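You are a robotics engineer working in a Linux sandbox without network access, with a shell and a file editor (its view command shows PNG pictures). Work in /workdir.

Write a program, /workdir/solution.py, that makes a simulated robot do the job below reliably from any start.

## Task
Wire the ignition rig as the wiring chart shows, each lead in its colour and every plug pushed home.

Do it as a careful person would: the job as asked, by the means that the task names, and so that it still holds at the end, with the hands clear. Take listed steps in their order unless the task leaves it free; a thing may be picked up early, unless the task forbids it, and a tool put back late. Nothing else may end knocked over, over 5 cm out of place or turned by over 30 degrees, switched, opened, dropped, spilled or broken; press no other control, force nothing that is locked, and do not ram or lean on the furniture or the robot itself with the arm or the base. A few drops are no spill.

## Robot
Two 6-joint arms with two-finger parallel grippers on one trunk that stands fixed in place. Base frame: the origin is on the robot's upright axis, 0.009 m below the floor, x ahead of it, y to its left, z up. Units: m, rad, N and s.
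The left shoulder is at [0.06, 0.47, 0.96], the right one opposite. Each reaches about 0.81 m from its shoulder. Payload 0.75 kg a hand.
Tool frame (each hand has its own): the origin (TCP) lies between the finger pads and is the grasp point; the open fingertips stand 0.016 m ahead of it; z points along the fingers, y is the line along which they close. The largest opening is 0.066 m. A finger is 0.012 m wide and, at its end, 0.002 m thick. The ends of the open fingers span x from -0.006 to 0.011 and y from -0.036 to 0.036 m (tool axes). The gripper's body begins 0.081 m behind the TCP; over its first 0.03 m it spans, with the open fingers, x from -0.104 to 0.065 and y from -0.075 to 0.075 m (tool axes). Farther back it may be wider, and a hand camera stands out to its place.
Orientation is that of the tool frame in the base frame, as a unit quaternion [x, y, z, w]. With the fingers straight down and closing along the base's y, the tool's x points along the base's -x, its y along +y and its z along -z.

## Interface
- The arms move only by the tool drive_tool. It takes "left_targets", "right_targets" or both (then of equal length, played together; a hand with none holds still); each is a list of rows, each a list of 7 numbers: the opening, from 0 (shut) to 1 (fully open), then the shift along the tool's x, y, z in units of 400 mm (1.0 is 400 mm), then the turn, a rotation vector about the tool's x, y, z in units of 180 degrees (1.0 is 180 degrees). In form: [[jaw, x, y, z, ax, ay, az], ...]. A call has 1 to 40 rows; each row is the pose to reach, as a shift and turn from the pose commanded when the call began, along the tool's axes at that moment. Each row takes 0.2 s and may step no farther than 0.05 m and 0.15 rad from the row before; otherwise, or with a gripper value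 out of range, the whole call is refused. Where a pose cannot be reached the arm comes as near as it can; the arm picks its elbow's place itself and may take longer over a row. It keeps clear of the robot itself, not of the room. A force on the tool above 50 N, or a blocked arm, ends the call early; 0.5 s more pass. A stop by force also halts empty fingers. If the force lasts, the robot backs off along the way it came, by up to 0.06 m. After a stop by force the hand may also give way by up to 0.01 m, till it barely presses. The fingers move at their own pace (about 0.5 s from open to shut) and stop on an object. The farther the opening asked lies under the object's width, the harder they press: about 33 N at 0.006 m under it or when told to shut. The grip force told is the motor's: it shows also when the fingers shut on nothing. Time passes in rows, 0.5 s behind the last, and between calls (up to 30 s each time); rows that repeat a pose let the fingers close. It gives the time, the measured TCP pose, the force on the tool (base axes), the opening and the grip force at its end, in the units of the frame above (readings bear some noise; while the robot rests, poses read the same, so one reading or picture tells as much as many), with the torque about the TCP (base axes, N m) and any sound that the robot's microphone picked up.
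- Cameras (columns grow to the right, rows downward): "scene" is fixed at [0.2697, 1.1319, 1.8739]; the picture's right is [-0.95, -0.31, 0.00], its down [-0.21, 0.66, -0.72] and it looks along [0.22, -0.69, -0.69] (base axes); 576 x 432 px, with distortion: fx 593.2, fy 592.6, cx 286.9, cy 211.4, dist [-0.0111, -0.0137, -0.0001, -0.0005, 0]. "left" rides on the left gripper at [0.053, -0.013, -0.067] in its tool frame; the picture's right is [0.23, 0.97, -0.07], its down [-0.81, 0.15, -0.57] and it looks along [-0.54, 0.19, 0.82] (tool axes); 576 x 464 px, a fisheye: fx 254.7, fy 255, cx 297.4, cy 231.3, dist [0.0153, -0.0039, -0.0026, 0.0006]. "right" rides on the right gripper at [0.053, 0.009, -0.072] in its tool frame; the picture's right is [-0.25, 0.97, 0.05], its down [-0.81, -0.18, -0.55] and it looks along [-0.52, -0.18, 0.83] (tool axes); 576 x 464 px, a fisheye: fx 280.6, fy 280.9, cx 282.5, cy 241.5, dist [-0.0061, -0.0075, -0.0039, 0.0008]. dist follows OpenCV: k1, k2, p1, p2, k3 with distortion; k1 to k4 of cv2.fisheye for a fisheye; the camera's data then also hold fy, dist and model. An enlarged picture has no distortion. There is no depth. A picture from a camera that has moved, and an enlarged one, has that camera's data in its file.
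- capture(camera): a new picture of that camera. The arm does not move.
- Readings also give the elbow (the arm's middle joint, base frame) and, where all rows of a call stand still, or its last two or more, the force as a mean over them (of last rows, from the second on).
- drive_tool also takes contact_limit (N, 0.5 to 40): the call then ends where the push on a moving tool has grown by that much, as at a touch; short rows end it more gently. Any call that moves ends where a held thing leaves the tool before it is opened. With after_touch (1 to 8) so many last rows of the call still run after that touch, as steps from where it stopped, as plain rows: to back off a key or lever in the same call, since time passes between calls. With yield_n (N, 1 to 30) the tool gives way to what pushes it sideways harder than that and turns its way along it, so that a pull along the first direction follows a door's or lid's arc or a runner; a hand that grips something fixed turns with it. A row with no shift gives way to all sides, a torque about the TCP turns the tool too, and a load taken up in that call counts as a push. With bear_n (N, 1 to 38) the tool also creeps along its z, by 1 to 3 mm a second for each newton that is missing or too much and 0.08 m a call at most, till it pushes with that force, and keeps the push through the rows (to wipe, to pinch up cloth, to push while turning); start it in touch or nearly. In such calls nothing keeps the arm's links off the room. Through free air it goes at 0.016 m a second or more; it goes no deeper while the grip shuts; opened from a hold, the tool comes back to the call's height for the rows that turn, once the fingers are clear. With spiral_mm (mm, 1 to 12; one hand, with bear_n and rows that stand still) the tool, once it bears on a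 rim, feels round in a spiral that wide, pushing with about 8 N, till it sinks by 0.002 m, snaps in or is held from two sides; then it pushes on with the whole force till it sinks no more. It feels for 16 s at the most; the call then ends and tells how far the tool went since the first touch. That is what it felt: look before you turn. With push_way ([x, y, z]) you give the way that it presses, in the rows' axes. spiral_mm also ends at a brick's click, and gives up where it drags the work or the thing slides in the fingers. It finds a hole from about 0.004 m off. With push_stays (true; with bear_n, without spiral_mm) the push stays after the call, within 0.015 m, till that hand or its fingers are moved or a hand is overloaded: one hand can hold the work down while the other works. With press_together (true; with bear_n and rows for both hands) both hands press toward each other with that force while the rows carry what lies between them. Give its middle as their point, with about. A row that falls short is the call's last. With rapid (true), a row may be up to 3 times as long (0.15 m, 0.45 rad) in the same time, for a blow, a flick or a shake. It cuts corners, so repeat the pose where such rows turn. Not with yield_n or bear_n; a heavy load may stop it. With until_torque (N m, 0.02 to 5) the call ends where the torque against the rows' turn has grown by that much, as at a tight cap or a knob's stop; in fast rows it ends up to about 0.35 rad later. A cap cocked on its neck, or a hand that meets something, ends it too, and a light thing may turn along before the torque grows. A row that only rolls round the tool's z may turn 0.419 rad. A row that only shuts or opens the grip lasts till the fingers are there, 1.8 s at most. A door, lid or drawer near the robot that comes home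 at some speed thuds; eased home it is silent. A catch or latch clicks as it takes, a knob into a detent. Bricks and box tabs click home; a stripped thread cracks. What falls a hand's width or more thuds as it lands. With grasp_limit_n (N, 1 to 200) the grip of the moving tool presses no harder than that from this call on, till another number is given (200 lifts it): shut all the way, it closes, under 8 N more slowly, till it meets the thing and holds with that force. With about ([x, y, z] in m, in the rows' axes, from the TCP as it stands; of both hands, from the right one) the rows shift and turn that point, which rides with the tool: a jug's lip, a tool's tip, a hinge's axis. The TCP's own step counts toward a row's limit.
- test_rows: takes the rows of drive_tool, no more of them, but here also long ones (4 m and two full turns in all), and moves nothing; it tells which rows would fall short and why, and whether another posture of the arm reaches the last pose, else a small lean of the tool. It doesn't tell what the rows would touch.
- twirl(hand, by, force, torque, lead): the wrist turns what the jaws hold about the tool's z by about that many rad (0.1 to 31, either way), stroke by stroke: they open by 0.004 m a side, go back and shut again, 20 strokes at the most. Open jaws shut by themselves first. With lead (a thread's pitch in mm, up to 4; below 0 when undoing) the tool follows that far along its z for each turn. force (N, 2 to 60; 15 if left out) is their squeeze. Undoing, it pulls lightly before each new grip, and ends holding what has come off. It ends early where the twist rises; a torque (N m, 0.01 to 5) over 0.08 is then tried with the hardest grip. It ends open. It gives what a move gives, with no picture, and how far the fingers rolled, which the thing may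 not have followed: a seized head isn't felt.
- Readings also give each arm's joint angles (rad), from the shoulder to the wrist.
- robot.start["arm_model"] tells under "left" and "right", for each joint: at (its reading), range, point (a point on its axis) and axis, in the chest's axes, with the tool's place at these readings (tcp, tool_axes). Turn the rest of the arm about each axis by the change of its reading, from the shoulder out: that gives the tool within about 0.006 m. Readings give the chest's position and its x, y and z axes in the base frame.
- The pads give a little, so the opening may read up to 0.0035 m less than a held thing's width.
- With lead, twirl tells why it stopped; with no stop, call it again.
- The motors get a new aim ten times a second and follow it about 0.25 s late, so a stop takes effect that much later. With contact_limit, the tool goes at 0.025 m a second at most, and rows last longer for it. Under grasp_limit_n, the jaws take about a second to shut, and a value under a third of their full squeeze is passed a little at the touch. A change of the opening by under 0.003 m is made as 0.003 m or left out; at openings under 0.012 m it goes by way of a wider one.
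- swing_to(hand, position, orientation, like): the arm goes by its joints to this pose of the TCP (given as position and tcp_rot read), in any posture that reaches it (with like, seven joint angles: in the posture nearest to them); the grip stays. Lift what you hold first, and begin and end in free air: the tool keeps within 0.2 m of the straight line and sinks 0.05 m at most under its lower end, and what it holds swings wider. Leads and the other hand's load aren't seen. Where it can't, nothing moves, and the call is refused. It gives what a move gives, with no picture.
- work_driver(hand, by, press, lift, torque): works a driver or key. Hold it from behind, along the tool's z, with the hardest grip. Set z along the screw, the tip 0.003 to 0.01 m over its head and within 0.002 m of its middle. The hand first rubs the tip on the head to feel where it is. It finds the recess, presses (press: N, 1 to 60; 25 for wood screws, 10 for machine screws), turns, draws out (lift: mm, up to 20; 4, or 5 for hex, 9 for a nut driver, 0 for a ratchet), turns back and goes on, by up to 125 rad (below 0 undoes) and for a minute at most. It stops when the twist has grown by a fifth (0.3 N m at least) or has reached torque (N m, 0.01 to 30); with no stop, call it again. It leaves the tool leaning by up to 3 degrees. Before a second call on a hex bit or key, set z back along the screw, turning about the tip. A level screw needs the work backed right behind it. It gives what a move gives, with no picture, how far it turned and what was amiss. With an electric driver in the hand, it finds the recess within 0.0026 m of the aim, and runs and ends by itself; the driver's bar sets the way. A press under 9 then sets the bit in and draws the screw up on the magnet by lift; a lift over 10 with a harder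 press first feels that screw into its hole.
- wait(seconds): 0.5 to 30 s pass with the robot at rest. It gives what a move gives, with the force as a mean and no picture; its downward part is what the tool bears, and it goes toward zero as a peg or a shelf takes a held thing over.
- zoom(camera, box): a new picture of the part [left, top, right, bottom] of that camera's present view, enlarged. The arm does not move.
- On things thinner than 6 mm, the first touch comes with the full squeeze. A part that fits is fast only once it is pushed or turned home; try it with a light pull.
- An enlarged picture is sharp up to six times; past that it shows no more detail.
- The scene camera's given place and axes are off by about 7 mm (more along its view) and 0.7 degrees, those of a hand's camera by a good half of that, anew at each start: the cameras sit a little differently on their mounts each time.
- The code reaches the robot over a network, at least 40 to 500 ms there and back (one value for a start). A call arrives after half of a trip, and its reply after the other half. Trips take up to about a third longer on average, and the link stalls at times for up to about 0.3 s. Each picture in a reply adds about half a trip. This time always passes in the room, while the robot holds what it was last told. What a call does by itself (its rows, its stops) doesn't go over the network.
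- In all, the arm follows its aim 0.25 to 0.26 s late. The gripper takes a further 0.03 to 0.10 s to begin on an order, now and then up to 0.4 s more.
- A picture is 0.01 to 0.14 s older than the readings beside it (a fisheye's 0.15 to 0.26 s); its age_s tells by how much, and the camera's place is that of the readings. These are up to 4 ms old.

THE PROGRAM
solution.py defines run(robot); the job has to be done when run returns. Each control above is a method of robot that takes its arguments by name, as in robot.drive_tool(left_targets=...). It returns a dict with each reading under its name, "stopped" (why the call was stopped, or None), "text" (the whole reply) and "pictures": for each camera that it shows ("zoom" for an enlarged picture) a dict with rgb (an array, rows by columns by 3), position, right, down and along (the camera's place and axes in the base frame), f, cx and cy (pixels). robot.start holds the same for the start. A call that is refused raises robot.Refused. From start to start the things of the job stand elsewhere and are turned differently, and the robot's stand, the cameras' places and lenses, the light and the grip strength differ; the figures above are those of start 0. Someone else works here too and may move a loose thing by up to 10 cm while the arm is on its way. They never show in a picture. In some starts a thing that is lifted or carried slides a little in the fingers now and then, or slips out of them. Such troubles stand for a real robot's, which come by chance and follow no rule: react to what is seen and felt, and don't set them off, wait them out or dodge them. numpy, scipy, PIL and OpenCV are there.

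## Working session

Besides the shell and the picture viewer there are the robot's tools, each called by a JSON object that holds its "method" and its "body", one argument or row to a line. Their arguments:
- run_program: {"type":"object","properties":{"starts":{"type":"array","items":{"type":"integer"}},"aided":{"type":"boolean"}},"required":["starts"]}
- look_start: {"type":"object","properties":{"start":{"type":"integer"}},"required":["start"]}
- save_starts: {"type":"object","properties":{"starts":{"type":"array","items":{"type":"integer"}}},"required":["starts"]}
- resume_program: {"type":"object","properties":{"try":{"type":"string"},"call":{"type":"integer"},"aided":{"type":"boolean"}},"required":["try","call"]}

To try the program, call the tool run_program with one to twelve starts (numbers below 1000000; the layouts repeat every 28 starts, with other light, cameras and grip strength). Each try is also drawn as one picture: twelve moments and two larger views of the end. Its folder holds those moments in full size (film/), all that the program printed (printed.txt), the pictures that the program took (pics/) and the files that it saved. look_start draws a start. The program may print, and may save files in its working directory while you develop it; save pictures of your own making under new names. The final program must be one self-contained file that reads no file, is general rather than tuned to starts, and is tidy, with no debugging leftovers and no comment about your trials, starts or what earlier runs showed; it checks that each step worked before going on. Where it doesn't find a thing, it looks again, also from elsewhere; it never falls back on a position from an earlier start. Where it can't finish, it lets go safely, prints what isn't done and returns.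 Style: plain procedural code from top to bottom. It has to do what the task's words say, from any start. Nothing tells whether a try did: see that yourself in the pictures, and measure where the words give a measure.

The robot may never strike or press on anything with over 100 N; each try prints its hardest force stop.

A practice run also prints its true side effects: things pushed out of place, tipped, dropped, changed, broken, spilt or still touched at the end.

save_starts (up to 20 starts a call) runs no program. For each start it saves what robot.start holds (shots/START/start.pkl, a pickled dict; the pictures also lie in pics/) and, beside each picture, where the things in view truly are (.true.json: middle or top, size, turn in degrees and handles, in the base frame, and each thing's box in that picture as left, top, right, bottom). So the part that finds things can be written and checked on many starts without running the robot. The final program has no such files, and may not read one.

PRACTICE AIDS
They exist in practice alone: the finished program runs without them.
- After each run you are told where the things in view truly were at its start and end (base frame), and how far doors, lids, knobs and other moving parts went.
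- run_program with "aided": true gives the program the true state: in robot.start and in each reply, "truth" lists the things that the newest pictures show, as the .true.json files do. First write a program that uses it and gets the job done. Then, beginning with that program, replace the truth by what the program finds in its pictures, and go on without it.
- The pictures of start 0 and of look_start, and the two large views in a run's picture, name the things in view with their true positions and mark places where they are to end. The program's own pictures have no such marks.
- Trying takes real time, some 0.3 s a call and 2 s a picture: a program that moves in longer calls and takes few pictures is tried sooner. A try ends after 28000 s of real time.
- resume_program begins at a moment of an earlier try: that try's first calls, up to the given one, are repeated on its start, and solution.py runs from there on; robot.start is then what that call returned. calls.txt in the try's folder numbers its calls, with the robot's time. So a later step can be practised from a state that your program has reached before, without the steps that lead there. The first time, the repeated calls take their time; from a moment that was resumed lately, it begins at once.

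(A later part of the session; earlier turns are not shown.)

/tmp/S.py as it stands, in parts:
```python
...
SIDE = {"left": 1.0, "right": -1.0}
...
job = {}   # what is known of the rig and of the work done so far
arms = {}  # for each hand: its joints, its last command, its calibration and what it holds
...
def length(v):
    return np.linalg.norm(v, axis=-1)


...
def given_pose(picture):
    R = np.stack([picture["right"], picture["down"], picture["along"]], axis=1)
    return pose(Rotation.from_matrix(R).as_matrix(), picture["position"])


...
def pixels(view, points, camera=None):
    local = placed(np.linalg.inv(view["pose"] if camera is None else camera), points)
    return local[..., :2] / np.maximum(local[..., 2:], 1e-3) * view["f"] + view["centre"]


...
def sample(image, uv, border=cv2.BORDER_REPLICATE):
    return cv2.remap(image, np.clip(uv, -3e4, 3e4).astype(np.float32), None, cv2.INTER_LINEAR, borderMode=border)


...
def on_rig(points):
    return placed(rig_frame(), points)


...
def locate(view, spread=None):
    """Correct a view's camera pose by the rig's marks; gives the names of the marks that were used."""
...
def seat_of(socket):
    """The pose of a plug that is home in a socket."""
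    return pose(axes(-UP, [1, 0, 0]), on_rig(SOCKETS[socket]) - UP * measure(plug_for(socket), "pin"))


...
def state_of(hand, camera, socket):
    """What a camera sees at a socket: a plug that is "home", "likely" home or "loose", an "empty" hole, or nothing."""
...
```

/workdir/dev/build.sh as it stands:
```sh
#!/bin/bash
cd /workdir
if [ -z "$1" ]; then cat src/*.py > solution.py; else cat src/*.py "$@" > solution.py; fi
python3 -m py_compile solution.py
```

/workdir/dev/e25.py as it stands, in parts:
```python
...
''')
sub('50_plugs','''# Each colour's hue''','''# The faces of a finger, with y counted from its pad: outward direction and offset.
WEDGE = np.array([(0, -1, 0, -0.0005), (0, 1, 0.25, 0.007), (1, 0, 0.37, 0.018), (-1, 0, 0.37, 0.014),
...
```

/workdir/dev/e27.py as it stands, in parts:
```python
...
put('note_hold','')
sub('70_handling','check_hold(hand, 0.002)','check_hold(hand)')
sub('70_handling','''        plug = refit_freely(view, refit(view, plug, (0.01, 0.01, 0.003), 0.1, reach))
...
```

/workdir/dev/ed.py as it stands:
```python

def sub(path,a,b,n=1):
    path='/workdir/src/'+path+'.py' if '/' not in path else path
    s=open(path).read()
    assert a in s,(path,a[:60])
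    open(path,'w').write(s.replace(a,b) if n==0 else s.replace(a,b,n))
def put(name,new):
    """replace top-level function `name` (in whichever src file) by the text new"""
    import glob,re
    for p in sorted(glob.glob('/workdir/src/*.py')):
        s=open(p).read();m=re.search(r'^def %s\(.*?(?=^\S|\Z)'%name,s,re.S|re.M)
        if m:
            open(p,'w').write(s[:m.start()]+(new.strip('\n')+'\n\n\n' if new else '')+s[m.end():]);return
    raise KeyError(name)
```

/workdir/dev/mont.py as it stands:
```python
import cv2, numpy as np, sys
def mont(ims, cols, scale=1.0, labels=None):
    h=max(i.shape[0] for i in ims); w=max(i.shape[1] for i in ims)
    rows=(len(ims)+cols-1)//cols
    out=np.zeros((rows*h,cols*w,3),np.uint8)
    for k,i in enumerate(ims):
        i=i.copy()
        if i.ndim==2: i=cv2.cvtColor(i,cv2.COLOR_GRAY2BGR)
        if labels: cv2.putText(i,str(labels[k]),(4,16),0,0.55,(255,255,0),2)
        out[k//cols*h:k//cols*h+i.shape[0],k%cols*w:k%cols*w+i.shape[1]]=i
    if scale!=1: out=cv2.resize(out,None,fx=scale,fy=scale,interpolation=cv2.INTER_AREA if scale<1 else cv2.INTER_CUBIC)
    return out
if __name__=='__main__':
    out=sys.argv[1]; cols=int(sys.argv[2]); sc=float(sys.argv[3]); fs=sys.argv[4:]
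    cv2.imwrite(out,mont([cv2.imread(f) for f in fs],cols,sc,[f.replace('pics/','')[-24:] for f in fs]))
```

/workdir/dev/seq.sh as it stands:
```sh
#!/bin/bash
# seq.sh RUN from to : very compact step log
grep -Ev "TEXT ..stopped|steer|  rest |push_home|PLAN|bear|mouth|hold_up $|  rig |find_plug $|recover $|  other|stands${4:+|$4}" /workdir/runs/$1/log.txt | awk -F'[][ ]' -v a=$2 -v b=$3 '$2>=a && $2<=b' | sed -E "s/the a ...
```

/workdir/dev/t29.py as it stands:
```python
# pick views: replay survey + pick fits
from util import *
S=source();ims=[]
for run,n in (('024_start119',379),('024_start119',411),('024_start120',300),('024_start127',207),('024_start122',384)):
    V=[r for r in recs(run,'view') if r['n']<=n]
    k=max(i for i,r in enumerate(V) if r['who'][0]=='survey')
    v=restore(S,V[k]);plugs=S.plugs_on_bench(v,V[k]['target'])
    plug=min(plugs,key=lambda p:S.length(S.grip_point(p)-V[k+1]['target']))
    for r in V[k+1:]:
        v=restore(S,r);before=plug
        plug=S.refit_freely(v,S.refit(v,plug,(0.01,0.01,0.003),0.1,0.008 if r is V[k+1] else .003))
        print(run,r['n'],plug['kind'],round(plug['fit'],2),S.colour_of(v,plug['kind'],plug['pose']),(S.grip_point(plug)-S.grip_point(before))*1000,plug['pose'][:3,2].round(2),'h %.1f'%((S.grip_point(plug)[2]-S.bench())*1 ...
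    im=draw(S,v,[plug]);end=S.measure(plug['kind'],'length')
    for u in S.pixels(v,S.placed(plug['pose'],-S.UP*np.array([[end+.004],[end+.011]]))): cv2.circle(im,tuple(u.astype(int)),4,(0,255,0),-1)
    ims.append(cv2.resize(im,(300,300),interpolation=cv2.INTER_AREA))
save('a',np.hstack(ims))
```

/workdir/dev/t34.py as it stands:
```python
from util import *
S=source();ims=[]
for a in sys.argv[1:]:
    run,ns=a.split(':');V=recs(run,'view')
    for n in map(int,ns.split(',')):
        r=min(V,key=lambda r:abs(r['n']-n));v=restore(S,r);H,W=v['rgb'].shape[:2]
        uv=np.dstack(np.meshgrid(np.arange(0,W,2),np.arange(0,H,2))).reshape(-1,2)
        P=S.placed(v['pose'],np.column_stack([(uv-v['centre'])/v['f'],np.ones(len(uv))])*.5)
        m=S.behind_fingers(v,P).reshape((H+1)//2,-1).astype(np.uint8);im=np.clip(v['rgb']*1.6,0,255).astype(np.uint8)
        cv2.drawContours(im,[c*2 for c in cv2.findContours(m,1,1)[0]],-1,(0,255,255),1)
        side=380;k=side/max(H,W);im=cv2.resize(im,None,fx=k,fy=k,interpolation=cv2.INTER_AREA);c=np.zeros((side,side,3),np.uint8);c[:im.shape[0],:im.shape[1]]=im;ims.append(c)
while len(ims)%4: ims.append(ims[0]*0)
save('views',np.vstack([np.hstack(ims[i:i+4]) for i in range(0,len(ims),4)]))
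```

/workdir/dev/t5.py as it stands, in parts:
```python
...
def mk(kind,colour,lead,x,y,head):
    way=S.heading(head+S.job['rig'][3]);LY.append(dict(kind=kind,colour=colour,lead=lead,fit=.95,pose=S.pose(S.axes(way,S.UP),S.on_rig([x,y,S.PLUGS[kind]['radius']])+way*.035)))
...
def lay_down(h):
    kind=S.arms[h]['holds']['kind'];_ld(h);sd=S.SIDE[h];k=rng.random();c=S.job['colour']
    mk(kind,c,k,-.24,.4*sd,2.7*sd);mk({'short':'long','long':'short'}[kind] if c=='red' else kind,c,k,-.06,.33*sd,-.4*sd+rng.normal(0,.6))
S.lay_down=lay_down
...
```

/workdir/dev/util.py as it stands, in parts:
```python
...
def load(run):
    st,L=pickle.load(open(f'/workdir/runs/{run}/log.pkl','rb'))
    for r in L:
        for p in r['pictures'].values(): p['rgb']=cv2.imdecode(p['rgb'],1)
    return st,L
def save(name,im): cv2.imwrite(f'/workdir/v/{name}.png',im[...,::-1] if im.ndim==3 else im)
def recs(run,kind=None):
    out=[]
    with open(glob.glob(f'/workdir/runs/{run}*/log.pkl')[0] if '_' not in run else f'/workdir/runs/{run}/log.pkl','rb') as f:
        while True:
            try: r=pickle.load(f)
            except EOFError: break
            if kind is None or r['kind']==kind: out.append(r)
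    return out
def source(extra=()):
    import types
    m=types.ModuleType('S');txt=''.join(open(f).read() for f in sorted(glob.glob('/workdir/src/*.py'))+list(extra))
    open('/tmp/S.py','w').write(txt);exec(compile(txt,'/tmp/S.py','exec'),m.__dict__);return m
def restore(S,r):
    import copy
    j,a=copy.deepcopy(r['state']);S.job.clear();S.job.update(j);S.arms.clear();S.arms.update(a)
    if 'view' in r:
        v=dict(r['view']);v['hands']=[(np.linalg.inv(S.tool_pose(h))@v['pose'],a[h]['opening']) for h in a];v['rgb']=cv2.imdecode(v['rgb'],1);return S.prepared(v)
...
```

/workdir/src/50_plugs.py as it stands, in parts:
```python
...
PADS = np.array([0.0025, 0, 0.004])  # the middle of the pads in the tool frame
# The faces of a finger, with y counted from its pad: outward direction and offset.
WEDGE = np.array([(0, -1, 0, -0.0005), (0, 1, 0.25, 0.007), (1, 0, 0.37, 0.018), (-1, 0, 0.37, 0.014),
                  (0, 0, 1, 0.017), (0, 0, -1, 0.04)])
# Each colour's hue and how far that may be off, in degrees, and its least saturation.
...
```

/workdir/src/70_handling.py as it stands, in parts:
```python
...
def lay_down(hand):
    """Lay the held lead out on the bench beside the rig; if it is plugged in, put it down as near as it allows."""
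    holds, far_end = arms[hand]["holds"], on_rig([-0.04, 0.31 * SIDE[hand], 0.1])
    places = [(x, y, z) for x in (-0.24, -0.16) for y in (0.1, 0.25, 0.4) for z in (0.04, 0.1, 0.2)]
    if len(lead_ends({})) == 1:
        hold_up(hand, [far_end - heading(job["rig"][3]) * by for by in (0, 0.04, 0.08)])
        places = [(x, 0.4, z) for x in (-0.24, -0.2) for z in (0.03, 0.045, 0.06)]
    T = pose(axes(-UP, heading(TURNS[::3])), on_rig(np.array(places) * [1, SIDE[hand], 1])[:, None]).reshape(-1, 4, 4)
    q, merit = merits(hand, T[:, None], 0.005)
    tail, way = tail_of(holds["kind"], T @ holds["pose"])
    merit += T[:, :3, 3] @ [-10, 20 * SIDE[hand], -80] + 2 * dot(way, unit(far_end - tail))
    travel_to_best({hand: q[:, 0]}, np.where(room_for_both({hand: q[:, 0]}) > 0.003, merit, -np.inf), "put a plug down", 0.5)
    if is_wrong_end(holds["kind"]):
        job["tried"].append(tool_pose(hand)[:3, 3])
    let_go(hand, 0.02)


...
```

View /workdir/v/views.png

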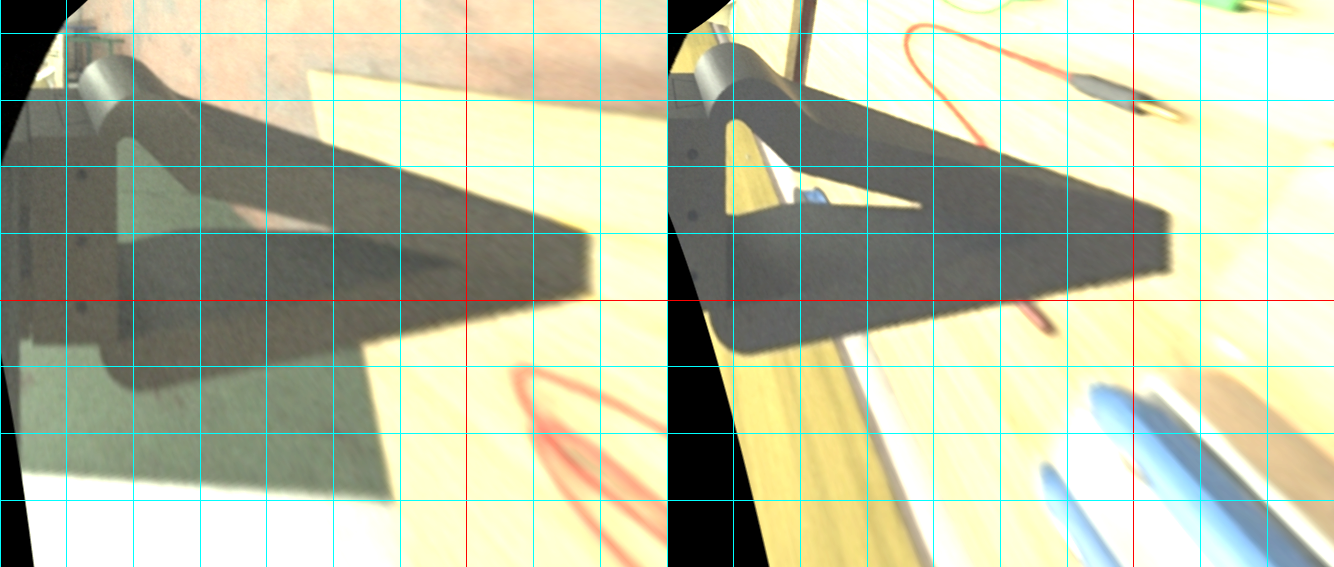

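```bash
cd /workdir/dev; python - <<'E'
from ed import *
sub('50_plugs','''WEDGE = np.array([(0, -1, 0, -0.0005), (0, 1, 0.25, 0.007), (1, 0, 0.37, 0.018), (-1, 0, 0.37, 0.014),
                  (0, 0, 1, 0.017), (0, 0, -1, 0.04)])''','''WEDGE = np.array([(0, -1, 0, -0.0005), (0, 1, 0.25, 0.007), (1, 0, 0.3, 0.0155), (-1, 0, 0.3, 0.011),
                  (0, 0, 1, 0.0165), (0, 0, -1, 0.02)])''')
sub('50_plugs','# The faces of a finger, with','# The faces of a fingertip, with')
E
python t34.py 024_start119:72,232,348,583,377 024_start122:416,384 024_start127:207; (python t35.py a 119 115 113 > /tmp/a.txt 2>&1 &); python t35.py b 121 122 138; sleep 25; cat /tmp/a.txt; python t29.py
```

```text
121 619 push_home d 3.5 [([1.2, -0.5, -2.7], [0.88]), ([-0.2, 0.1, 0.4], [0.98])]
121 785 push_home d 5.5 [([2.0, -1.0, -5.3], [0.75]), ([0.1, -0.1, -0.2], [0.74])]
122 366 close_on d 1.6 [([0.0, 0.0, 0.0], [0.44, 0.44]), ([1.3, -0.8, 0.5], [0.88])]
122 416 pick_up d 9.6 [([-3.0, 1.6, 7.2], [0.89]), ([0.2, -0.6, -1.6], [0.86])]
122 447 close_on d 4.2 [([0.2, 1.2, 3.9], [0.58]), ([1.0, 0.5, -0.2], [0.93])]
122 457 see_hanging d 3.5 [([-0.4, 0.4, 2.5], [0.72]), ([0.2, -0.1, -0.9], [0.78])]
122 494 find_hole d 2.9 [([4.1, -2.5, -13.0], [0.68]), ([3.6, -1.8, -10.3], [0.46, 0.73, 0.73])]
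122 844 close_on d 2.5 [([-1.2, 0.3, 1.9], [0.78]), ([0.1, 0.7, -0.2], [0.74])]
138 340 close_on d 7.8 [([-3.1, 1.8, 7.1], [0.8]), ([0.1, 0.5, 0.1], [0.79])]
123 [[0.02, 0.13, 1.18], [0.69, 0.85, 0.95], [0.75, 0.93, 0.98], [1.0, 1.0, 1.0]]
024_start119 377 long 1.0 red [0.2966 0.7379 0.3744] [ 0.83  0.56 -0.  ] h 10.7
024_start119 379 long 0.96 red [-0.241 -0.074 -0.045] [ 0.83  0.56 -0.  ] h 10.6
024_start119 411 long 0.98 red [ 0.2687 -0.3033  1.5073] [-0.77  0.64 -0.01] h 11.0
024_start120 300 short 1.0 blue [-0.8581 -0.3042  0.1581] [-0.19  0.98  0.01] h 7.9
024_start127 207 long 0.82 red [ 0.5815 -1.5769 -0.4256] [-0.63 -0.76  0.14] h 14.2
024_start122 384 short 0.99 blue [-2.7225 -1.1904  2.2434] [ 0.23 -0.97  0.01] h 7.6
```

View /workdir/v/views.png

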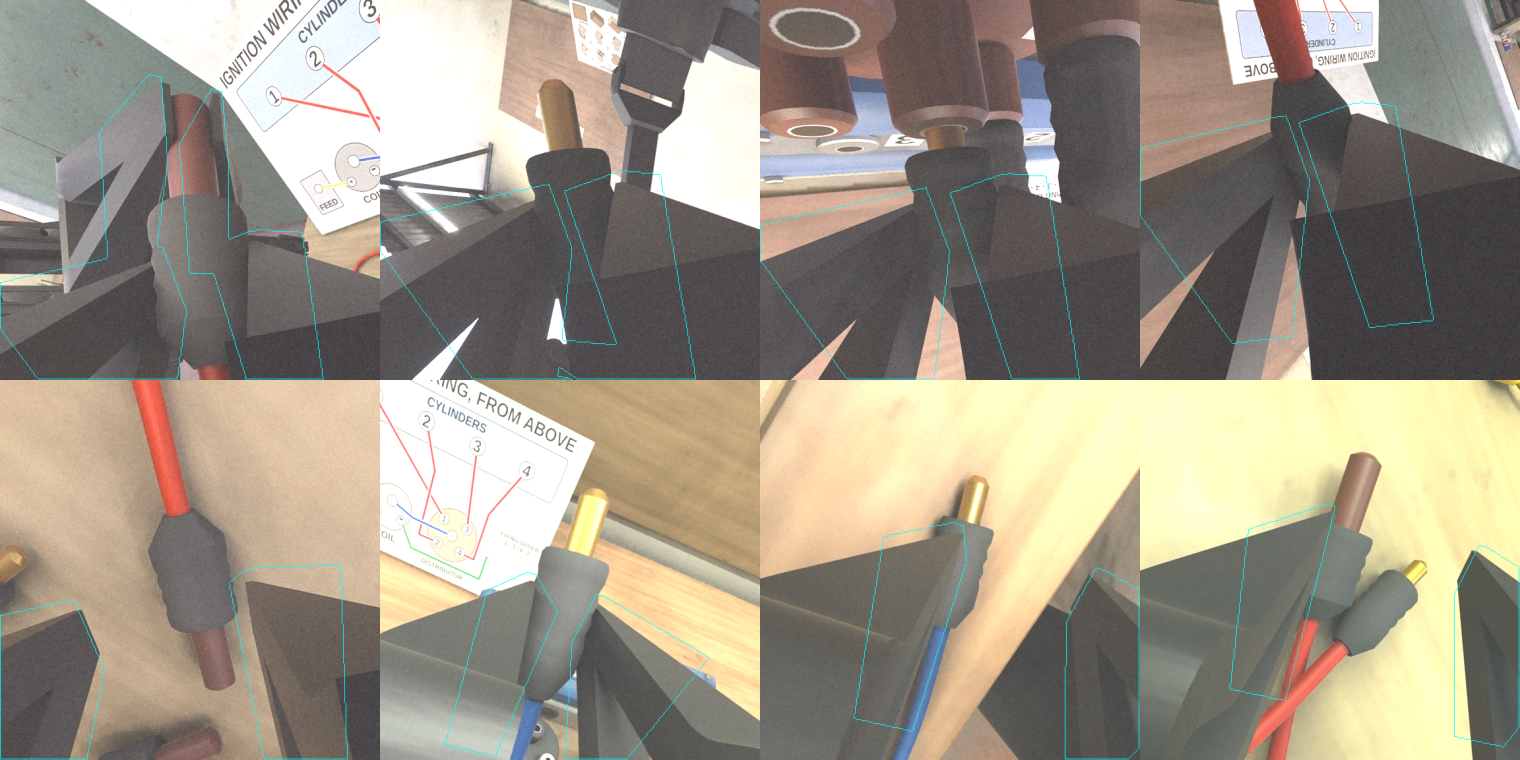

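```bash
cd /workdir/dev; cat /tmp/a.txt | grep -v "119 [45]"; cat > t36.py <<'E'
from util import *
S=source()
for run in sys.argv[1:]:
    st={}
    for r in recs(run,'view'):
        if r['who'][0]=='inspect': v=restore(S,r);S.locate(v);cam=v['pose']
        elif 'state_of' in r['who']:
            v=restore(S,r);S.look=lambda *a:v;s=min(S.SOCKETS,key=lambda s:S.length(S.seat_of(s)[:3,3]+S.UP*.025-r['target']))
            st.setdefault(s,[]).append(S.state_of(v['hand'],cam,s))
    print(run,{k:v for k,v in st.items() if v!=['home']})
E
python t36.py 024_start{121,138,113,122,134}; (python t5.py 0,1,5,6 > /tmp/a.txt 2>&1 &) ; python t5.py 8,10,22,26 | grep -E "Setb|MOVES|TROUBLE|Error|way|<-?[12][0-9][0-9]>"; sleep 20; grep -E "Setb|MOVES|TROUBLE|Error|way|<-?[12][0-9][0-9]>" /tmp/a.txt
```

```text
119 72 close_on d 6.9 [([-2.0, -1.6, 6.7], [0.88]), ([-0.4, 0.1, 0.3], [0.77])]
119 82 see_hanging d 1.6 [([0.2, 1.1, -4.2], [0.95]), ([-0.1, 1.3, -5.7], [0.72, 0.94])]
119 232 close_on d 3.9 [([-0.4, -0.8, 3.9], [0.86]), ([-0.1, 0.3, 0.2], [0.78])]
115 66 close_on d 1.7 [([-0.0, -0.2, 1.6], [0.81]), ([0.1, -0.4, -0.1], [0.87])]
115 284 close_on d 5.3 [([-1.4, 1.2, 4.9], [0.89]), ([-0.0, 0.2, -0.1], [0.82])]
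115 339 close_on d 6.2 [([-3.3, 0.5, 5.4], [0.81]), ([0.1, -0.1, 0.2], [0.8])]
115 418 hand_over d 7.4 [([-2.5, 1.2, 5.3], [0.82]), ([0.6, -0.3, -1.3], [0.92])]
115 605 hand_over d 5.3 [([-3.8, -0.5, 4.3], [0.84]), ([-0.5, 0.0, 0.2], [0.79])]
123 [[0.01, 0.1, 1.56], [0.61, 0.83, 0.96], [0.6, 0.89, 0.99], [1.0, 1.0, 3.0]]
024_start121 {'near left tower': ['likely'], 'far left tower': ['likely'], 'centre tower': [None, None, 'home'], 'far right tower': [None, 'home'], 'near right tower': [None, 'home'], 'coil minus': [None, 'home'], 'points': [None, 'empty', 'empty', 'empty', None, 'empty']}
024_start138 {'far left tower': ['empty', None, None, 'empty', None, None], 'centre tower': ['likely'], 'coil tower': ['likely'], 'far right tower': ['likely'], 'near right tower': ['likely'], 'points': [None, 'home']}
024_start113 {'far right tower': [None, 'home'], 'cylinder 2': ['likely'], 'near right tower': [None, 'home'], 'points': [None, 'home']}
024_start122 {'centre tower': ['likely'], 'far right tower': [None, 'home'], 'near right tower': ['likely'], 'feed': [None, None, 'home'], 'points': [None, 'home']}
024_start134 {'far right tower': ['likely'], 'near left tower': [None, 'home'], 'cylinder 1': ['likely'], 'coil tower': ['likely'], 'near right tower': [None, 'home'], 'points': [None, 'home']}
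 red: pick_up L[short 8](2); lay_down L(3); pick_up L[long pin 8](3); hand_ove R(8); take_han LSetback: there is no room to take the hanging plug.
 red: pick_up L[long 12](3); take_han R(9); bring_bo R(3); <-37>bring_on L(2); <-124>
 red: pick_up R[long pin 8](3); hand_ove L(7); take_han R(5); bring_bo R(4); <-50>bring_on L(1); <-116>
 red: Setback: no red lead was found.
Setback: no red lead was found.
Setback: no red lead was found.
Setback: no red lead was found.
MOVES [1022] twist [ 44.  65.  84. 124.] cpu 279.959156109
 yellow: pick_up L[bullet 8](3); hand_ove R(8); take_han L(6); bring_bo L(8); <-125>hand_ove L(9); bring_on L(2); <13>
 yellow: pick_up L[bullet 7](3); take_han R(8); bring_bo R(9); <83>bring_on L(1); <119>
 red: pick_up L[long pin 8](3); hand_ove R(8); take_han L(5); bring_bo L(10); <-100>bring_on R(2); <32>
 green: pick_up R[bullet 7](4); take_han LSetback: there is no room to take the hanging plug.
MOVES [880] twist [ 36.  53.  89. 125.] cpu 271.645469111
```

```bash
cd /workdir/dev; grep -B1 -A3 "Setb" /tmp/a.txt; (python t5.py 8,10 > /tmp/b.txt 2>&1 &) ; python t5.py 22,26 > /tmp/c.txt; sleep 15; grep -h -B2 -A3 -E "Setb" /tmp/b.txt /tmp/c.txt | cut -c1-220; grep -h MOVES /tmp/b.txt /tmp/c.txt
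```

```text
 yellow: pick_up L[bullet 8](3); take_han R(8); bring_bo R(3); <52>bring_on L(1); <49>
 green: pick_up R[bullet 7](4); take_han LSetback: there is no room to take the hanging plug.
take_han L(9); bring_bo L(4); <-48>bring_on R(4); <-91>
START 6

 red: pick_up L[long 11](2); take_han R(8); bring_bo R(4); <36>bring_on L(1); <-22>
 blue: pick_up L[short 8](4); take_han R(5); bring_bo R(2); <86>bring_on L(2); <-2>
 red: pick_up L[short 8](2); lay_down L(3); pick_up L[long pin 8](3); hand_ove R(8); take_han LSetback: there is no room to take the hanging plug.
take_han L(4); bring_bo L(9); <-24>bring_on R(2); <64>
 red: pick_up R[long 8](3); hand_ove L(8); take_han R(7); bring_bo R(9); <-49>hand_ove R(11); bring_on R(1); <12>
 red: pick_up R[long 8](3); hand_ove L(9); take_han R(7); bring_bo R(3); <38>hand_ove R(6); bring_on R(4); <-44>
--
 red: pick_up L[short 7](2); lay_down L(3); pick_up L[short 8](4); lay_down L(3); pick_up L[short 8](4); lay_down L(3); pick_up L[short 8](4); lay_down L(3); pick_up R[long 8](3); hand_ove L(7); take_han R(5); bring_bo R
 red: pick_up R[long 9](2); hand_ove L(9); take_han R(7); bring_bo R(4); <-21>hand_ove R(7); bring_on R(4); <5>
 red: Setback: no red lead was found.
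Setback: no red lead was found.
Setback: no red lead was found.
Setback: no red lead was found.

 green: pick_up R[bullet 8](3); take_han L(9); bring_bo L(2); <-8>bring_on R(1); <-22>
 yellow: pick_up L[bullet 8](2); take_han R(7); bring_bo R(1); <27>bring_on L(2); <-17>
MOVES [441] twist [ 45.  64.  82. 124.] cpu 128.838669247
MOVES [633] twist [ 26.  57. 104. 124.] cpu 155.343884883
```

```bash
cd /workdir/dev; cut -c1-330 /tmp/c.txt; python - <<'E'
from util import *
R=pickle.load(open('rigs.pkl','rb'))
for s in (22,26,8,10,5): print(s,np.round(R[s],3))
E
./seq.sh 024_start138 0 330 | grep -v " hold " | head -50
```

```text
START 22

 red: pick_up R[long pin 8](2); hand_ove L(8); take_han R(4); bring_bo R(4); <6>bring_on L(1); <-60>
 red: pick_up R[short 5](2); lay_down R(3); pick_up R[short 9](4); lay_down R(4); pick_up R[short 9](4); lay_down R(4); pick_up R[short 9](4); lay_down R(4); pick_up R[long pin 8](4); take_han L(7); bring_bo L(9); <-84>hand_ove L(9); bring_on L(1); <37>
 red: pick_up L[long 8](3); hand_ove R(9); take_han L(5); bring_bo L(6); <124>hand_ove L(11); bring_on L(3); <-13>
 blue: pick_up L[short 9](3); hand_ove R(7); take_han L(8); bring_bo L(3); <-63>hand_ove L(9); bring_on L(2); <-120>
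 red: pick_up L[long 8](3); hand_ove R(9); take_han L(5); bring_bo L(4); <39>hand_ove L(12); bring_on L(2); <-15>
 yellow: pick_up L[bullet 7](4); hand_ove R(6); take_han L(7); bring_bo L(9); <24>hand_ove L(8); bring_on L(5); <-23>
 green: pick_up R[bullet 8](3); take_han L(7); bring_bo L(3); <22>bring_on R(2); <48>
START 26

 red: pick_up L[long 10](2); take_han R(10); bring_bo R(3); <-45>bring_on L(1); <-121>
 blue: pick_up R[short 8](5); take_han L(4); bring_bo R(5); <-13>bring_on L(1); <7>
 red: pick_up L[short 7](2); lay_down L(3); pick_up L[short 8](4); lay_down L(3); pick_up L[short 8](4); lay_down L(3); pick_up L[short 8](4); lay_down L(3); pick_up R[long 8](3); hand_ove L(7); take_han R(5); bring_bo R(5); <-49>hand_ove R(12); bring_on R(1); <88>
 red: pick_up R[long 9](2); hand_ove L(9); take_han R(7); bring_bo R(4); <-21>hand_ove R(7); bring_on R(4); <5>
 red: Setback: no red lead was found.
Setback: no red lead was found.
Setback: no red lead was found.
Setback: no red lead was found.

 green: pick_up R[bullet 8](3); take_han L(9); bring_bo L(2); <-8>bring_on R(1); <-22>
 yellow: pick_up L[bullet 8](2); take_han R(7); bring_bo R(1); <27>bring_on L(2); <-17>
MOVES [633] twist [ 26.  57. 104. 124.] cpu 155.343884883
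22 [0.554 0.248 0.74  0.209 1.041]
26 [ 0.606 -0.16   0.74  -0.105  0.959]
8 [ 0.558 -0.068  0.74  -0.175  0.975]
10 [ 0.558 -0.132  0.74  -0.14   1.041]
5 [ 0.53  -0.02   0.74  -0.209  1.008]
[43] wire red
[49] seen [(red, long, 0.96), (red, short, 0.95), (red, short, 0.9), (red, long, 0.83)]
[49] pick_up L
[62] hold_up L
[64] lay_down L
[64] hold_up L
[74] seen [(red, short, 0.93), (red, short, 0.87), (red, long, 0.82), (red, long, 0.81)]
[74] pick_up L
[85] hold_up L
[86] take_hanging R
[86] hold_up L
[94] hangs off red -15.0 60.4 -24.3
[112] bring_both R far L tower
[114] plug_in R far L tower
[128] TEXT [heard: snap]
[132] hand_over R
[146] plug_in R cylinder 1
[157] TEXT [heard: snap]
[162] TROUBLE STOP 8 (R hand): 50 N [plug_in, seat, travel, follow, move, send, send]
[169] TROUBLE STOP 6 (R hand): 50 N [recover, let_go, draw_back, move, send, send]
[176] TROUBLE STOP 5 (R hand): 50 N [recover, let_go, draw_back, move, send, send]
[216] TROUBLE the L arm fell short [recover, travel, follow, move]
[219] TROUBLE STOP 4 (R hand): 50 N [travel, follow, move, send, send]
[221] TROUBLE STOP 4 (R hand): 51 N [travel, follow, move, send, send]
[223] TROUBLE STOP 4 (R hand): 56 N [travel, follow, move, send, send]
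[225] TROUBLE STOP 4 (R hand): 57 N [travel, follow, move, send, send]
[225] wire blue
[227] TROUBLE STOP 4 (R hand): 58 N [find_plug, travel, follow, move, send, send]
[234] TROUBLE STOP 4 (R hand): 50 N [recover, let_go, draw_back, move, send, send]
[286] TROUBLE STOP 3 (R hand): 64 N [travel, follow, move, send, send]
[288] TROUBLE the L arm fell short [travel, follow, move]
[291] TROUBLE STOP 5 (R hand): the arm was blocked (hand on something outside); the commanded pose is now the measured o
[293] TROUBLE STOP 5 (R hand): 78 N [travel, follow, move, send, send]
[293] wire blue
[294] TEXT [heard: pop]
[299] seen [(blue, short, 0.85), (blue, short, 0.79), (yellow, bullet, 0.79), (yellow, bullet, 0.75)]
[299] pick_up L
[315] hold_up L
[317] hand_over R
[330] hand_over L
```

```bash
cd /workdir/dev; grep -c "MARK lay_down" ../runs/02[234]_*/log.txt | grep -v ":0"; ./seq.sh 024_start134 0 500 | grep -E "seen|pick_up|lay_down|TROUB|wire" | head -30; cat ../shots/22/pics/*scene.true.json | head -c 1500
```

```text
../runs/022_start3/log.txt:1
../runs/022_start7/log.txt:3
../runs/023_start2/log.txt:6
../runs/023_start8/log.txt:2
../runs/023_start9/log.txt:3
../runs/024_start114/log.txt:7
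../runs/024_start115/log.txt:8
../runs/024_start116/log.txt:1
../runs/024_start119/log.txt:8
../runs/024_start121/log.txt:1
../runs/024_start134/log.txt:1
../runs/024_start138/log.txt:2
[39] wire red
[44] seen [(red, long, 1.0), (red, short, 1.0), (red, short, 1.0), (red, long, 0.91)]
[44] pick_up R
[149] wire red
[154] seen [(red, long, 0.98), (yellow, bullet, 0.95), (red, short, 0.95), (red, short, 0.92)]
[154] pick_up L
[232] wire red
[237] seen [(yellow, bullet, 0.97), (red, short, 0.92)]
[237] pick_up L
[250] lay_down L
[261] seen [(red, long, 0.96), (red, short, 0.8)]
[261] pick_up L
[334] TROUBLE STOP 7 (L hand): 59 N [plug_in, seat, travel, follow, move, send, send]
[350] TROUBLE the R arm fell short [hand_over, let_go, draw_back, move]
[373] wire blue
[378] seen [(blue, short, 0.87), (blue, short, 0.83)]
[378] pick_up L
[469] wire red
[474] seen [(red, short, 0.99), (red, long, 0.87)]
[474] pick_up R
{"time_s": 0.0, "things": [{"name": "red plug lead", "centre": [0.515, 0.563, 0.745], "corners": [[0.6, 0.515, 0.751], [0.504, 0.63, 0.743], [0.469, 0.612, 0.743], [0.499, 0.465, 0.748]], "top_z": 0.751}, {"name": "short black plug", "centre": [0.504, 0.442, 0.748], "size": [0.017, 0.017, 0.051], "yaw": 46.0, "tilt": 90, "foot_top_z": [0.74, 0.757]}, {"name": "long black plug", "centre": [0.618, 0.492, 0.751], "size": [0.023, 0.023, 0.063], "yaw": -173.0, "tilt": 90, "foot_top_z": [0.74, 0.762]}, {"name": "red plug lead", "centre": [0.412, 0.524, 0.745], "corners": [[0.44, 0.586, 0.743], [0.403, 0.594, 0.743], [0.385, 0.447, 0.748], [0.419, 0.438, 0.751]], "top_z": 0.751, "box": [215, 231, 223, 237]}, {"name": "short black plug", "centre": [0.383, 0.423, 0.748], "size": [0.017, 0.017, 0.051], "yaw": 148.0, "tilt": 90, "foot_top_z": [0.74, 0.757]}, {"name": "long black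 plug", "centre": [0.415, 0.409, 0.751], "size": [0.023, 0.023, 0.063], "yaw": 28.0, "tilt": 90, "foot_top_z": [0.74, 0.762]}, {"name": "red plug lead", "centre": [0.574, -0.249, 0.748], "corners": [[0.635, -0.277, 0.75], [0.529, -0.172, 0.752], [0.494, -0.218, 0.749], [0.606, -0.306, 0.745]], "top_z": 0.753, "box": [411, 366, 546, 424]}, {"name": "short black plug", "centre": [0.476, -0.203, 0.749], "size": [0.017, 0.017, 0.051], "yaw": 50.0, "tilt": 90, "foot_top_z": [0.739, 0.758], "box": [371, 380, 412, 399]}, {"name": "long black plug", "centre": [0.508, -0.151, 0.752], "size": [0.023, 0.023, 0.063], "yaw": 
```

```bash
cd /workdir/dev; python - <<'E'
from util import *
S=source();R=pickle.load(open('rigs.pkl','rb'));ims=[]
for s in (22,26,4,2):
    st=pickle.load(open('../shots/%d/start.pkl'%s,'rb'));p=st['pictures']['scene'];S.job['rig']=np.array(R[s])
    y,x=np.meshgrid(np.arange(.75,-.75,-.002),np.arange(.35,-.65,-.002))
    v=dict(pose=S.given_pose(p),f=p['f'],centre=np.array([p['cx'],p['cy']]))
    P=S.on_rig(np.dstack([x,y,x*0]));im=S.sample(p['rgb'],S.pixels(v,P),cv2.BORDER_CONSTANT)
    for sd in (1,-1): im[np.abs(S.length(P[...,:2]-[.06,.47*sd])-.56)<.0015]=(255,0,255)
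    im[(np.abs((x+.001)%.1)<.002)&(np.abs(y*1000%8)<3)|(np.abs((y+.001)%.1)<.002)&(np.abs(x*1000%8)<3)]=(0,255,255)
    ims.append(im)
save('views',np.vstack([np.hstack(ims[:2]),np.hstack(ims[2:])]))
E
```

```text
(no output)
```

View /workdir/v/views.png

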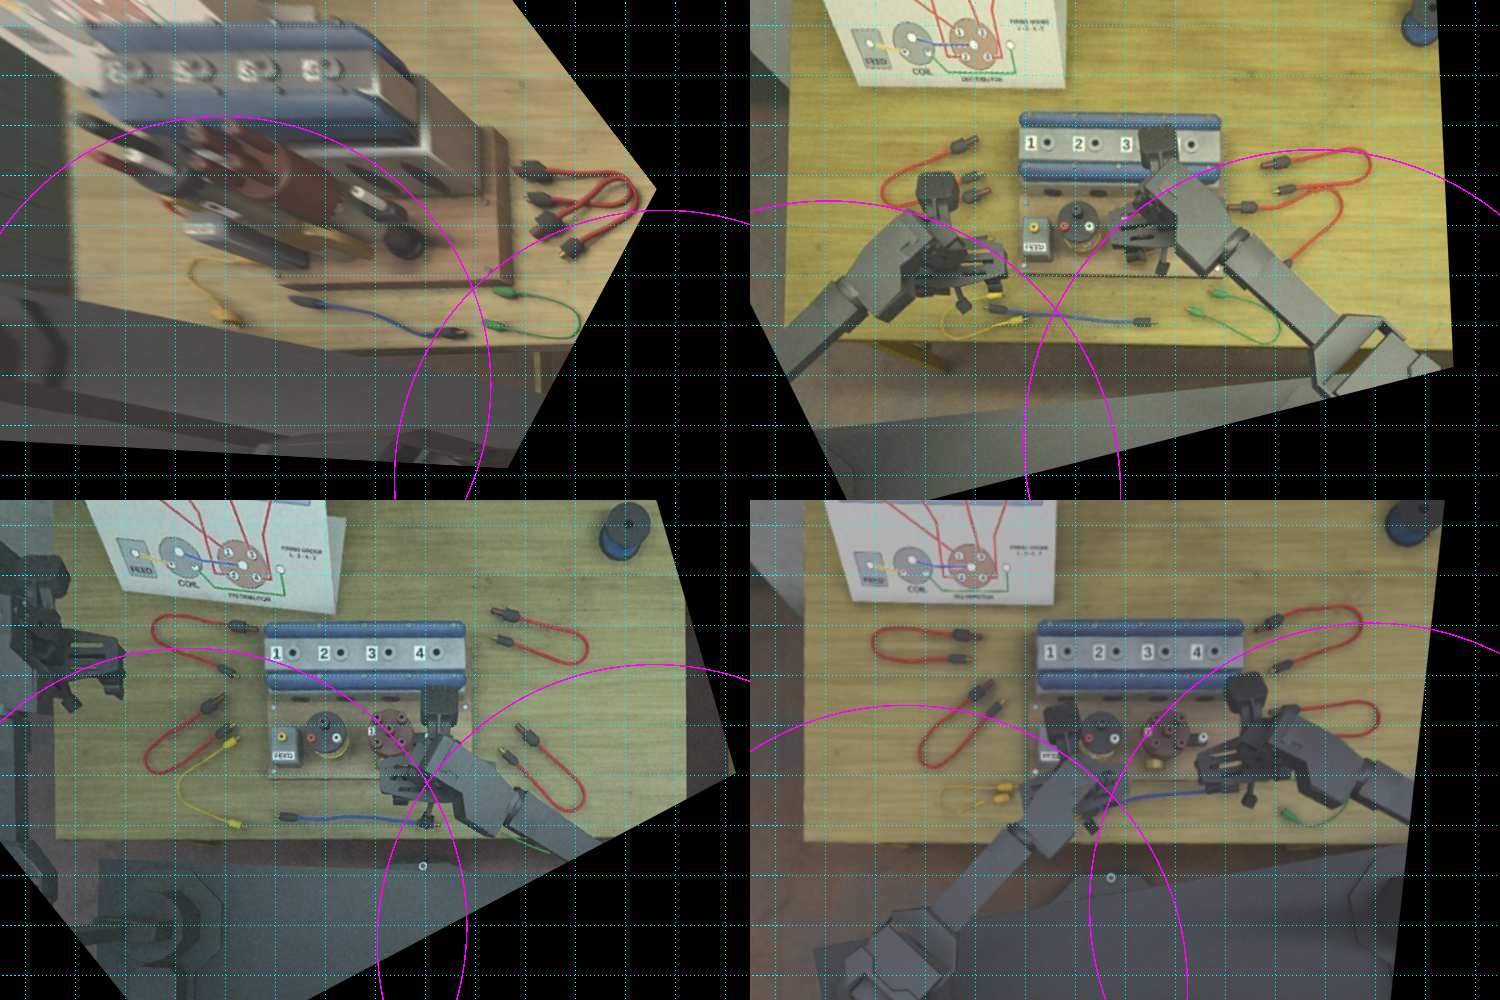

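```bash
cd /workdir/dev; python - <<'E'
from ed import *
sub('70_handling','''    holds, far_end = arms[hand]["holds"], on_rig([-0.04, 0.31 * SIDE[hand], 0.1])
''','''    nearer = np.clip(length((on_rig([-0.04, 0.31 * SIDE[hand], 0]) - arms[hand]["shoulder"])[:2]) - 0.52, 0, 0.1)
    holds, far_end = arms[hand]["holds"], on_rig([-0.04 - 0.7 * nearer, (0.31 + 0.7 * nearer) * SIDE[hand], 0.1])
''')
sub('70_handling','places = [(x, 0.4, z) for x in (-0.24, -0.2)','places = [(x, 0.4 + nearer, z) for x in (-0.24, -0.2)')
s=open('t5.py').read()
s=s.replace("mk(kind,c,k,-.24,.4*sd,2.7*sd);","n=np.clip(S.length((S.on_rig([-.04,.31*sd,0])-S.arms[h]['shoulder'])[:2])-.52,0,.1);mk(kind,c,k,-.24,(.4+n)*sd,2.7*sd);").replace("c,k,-.06,.33*sd,","c,k,-.06-.7*n,(.33+.7*n)*sd,")
open('t5.py','w').write(s)
E
(python t5.py 22 > /tmp/b.txt 2>&1 &) ; python t5.py 26 | cut -c1-250; sleep 20; cut -c1-250 /tmp/b.txt; rm -rf src_025; cp -r ../src src_025; cd ..; dev/build.sh dev/dbg.py; python -c "import solution"
```

```text
START 26

 red: pick_up L[long 11](2); take_han R(8); bring_bo R(2); <-45>bring_on L(1); <-58>
 blue: pick_up R[short 8](5); take_han L(7); bring_bo R(5); <51>bring_on L(2); <-47>
 red: pick_up L[short 7](4); lay_down L(5); pick_up L[long pin 8](3); take_han R(8); bring_bo R(3); <-32>hand_ove R(8); bring_on R(1); <-15>
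 red: pick_up R[long 8](3); hand_ove L(8); take_han R(8); bring_bo R(3); <-63>hand_ove R(8); bring_on R(4); <8>
 red: pick_up R[long 11](2); hand_ove L(10); take_han R(9); bring_bo R(3); <-47>hand_ove R(8); bring_on R(4); <-25>
 green: pick_up R[bullet 8](3); take_han L(7); bring_bo L(7); <-14>bring_on R(3); <-56>
 yellow: pick_up L[bullet 8](2); take_han R(8); bring_bo R(1); <62>bring_on L(2); <18>
MOVES [209] twist [46. 55. 60. 63.] cpu 68.749406749

START 22

 red: pick_up R[long pin 8](2); hand_ove L(8); take_han R(4); bring_bo R(4); <6>bring_on L(1); <-60>
 red: pick_up R[short 5](2); lay_down R(4); pick_up R[long pin 8](3); take_han L(9); bring_bo L(4); <-39>hand_ove L(6); bring_on L(1); <57>
 red: pick_up L[long 8](3); hand_ove R(9); take_han L(5); bring_bo L(4); <101>hand_ove L(8); bring_on L(4); <52>
 blue: pick_up L[short 9](3); hand_ove R(7); take_han L(7); bring_bo L(2); <29>hand_ove L(9); bring_on L(2); <-97>
 red: pick_up L[long 8](3); hand_ove R(9); take_han L(5); bring_bo L(6); <74>hand_ove L(12); bring_on L(2); <19>
 yellow: pick_up L[bullet 7](4); hand_ove R(6); take_han L(7); bring_bo L(9); <12>hand_ove L(8); bring_on L(5); <-35>
 green: pick_up R[bullet 8](3); take_han L(8); bring_bo L(3); <20>bring_on R(2); <46>
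MOVES [277] twist [ 43.  59.  90. 101.] cpu 88.361113972
```

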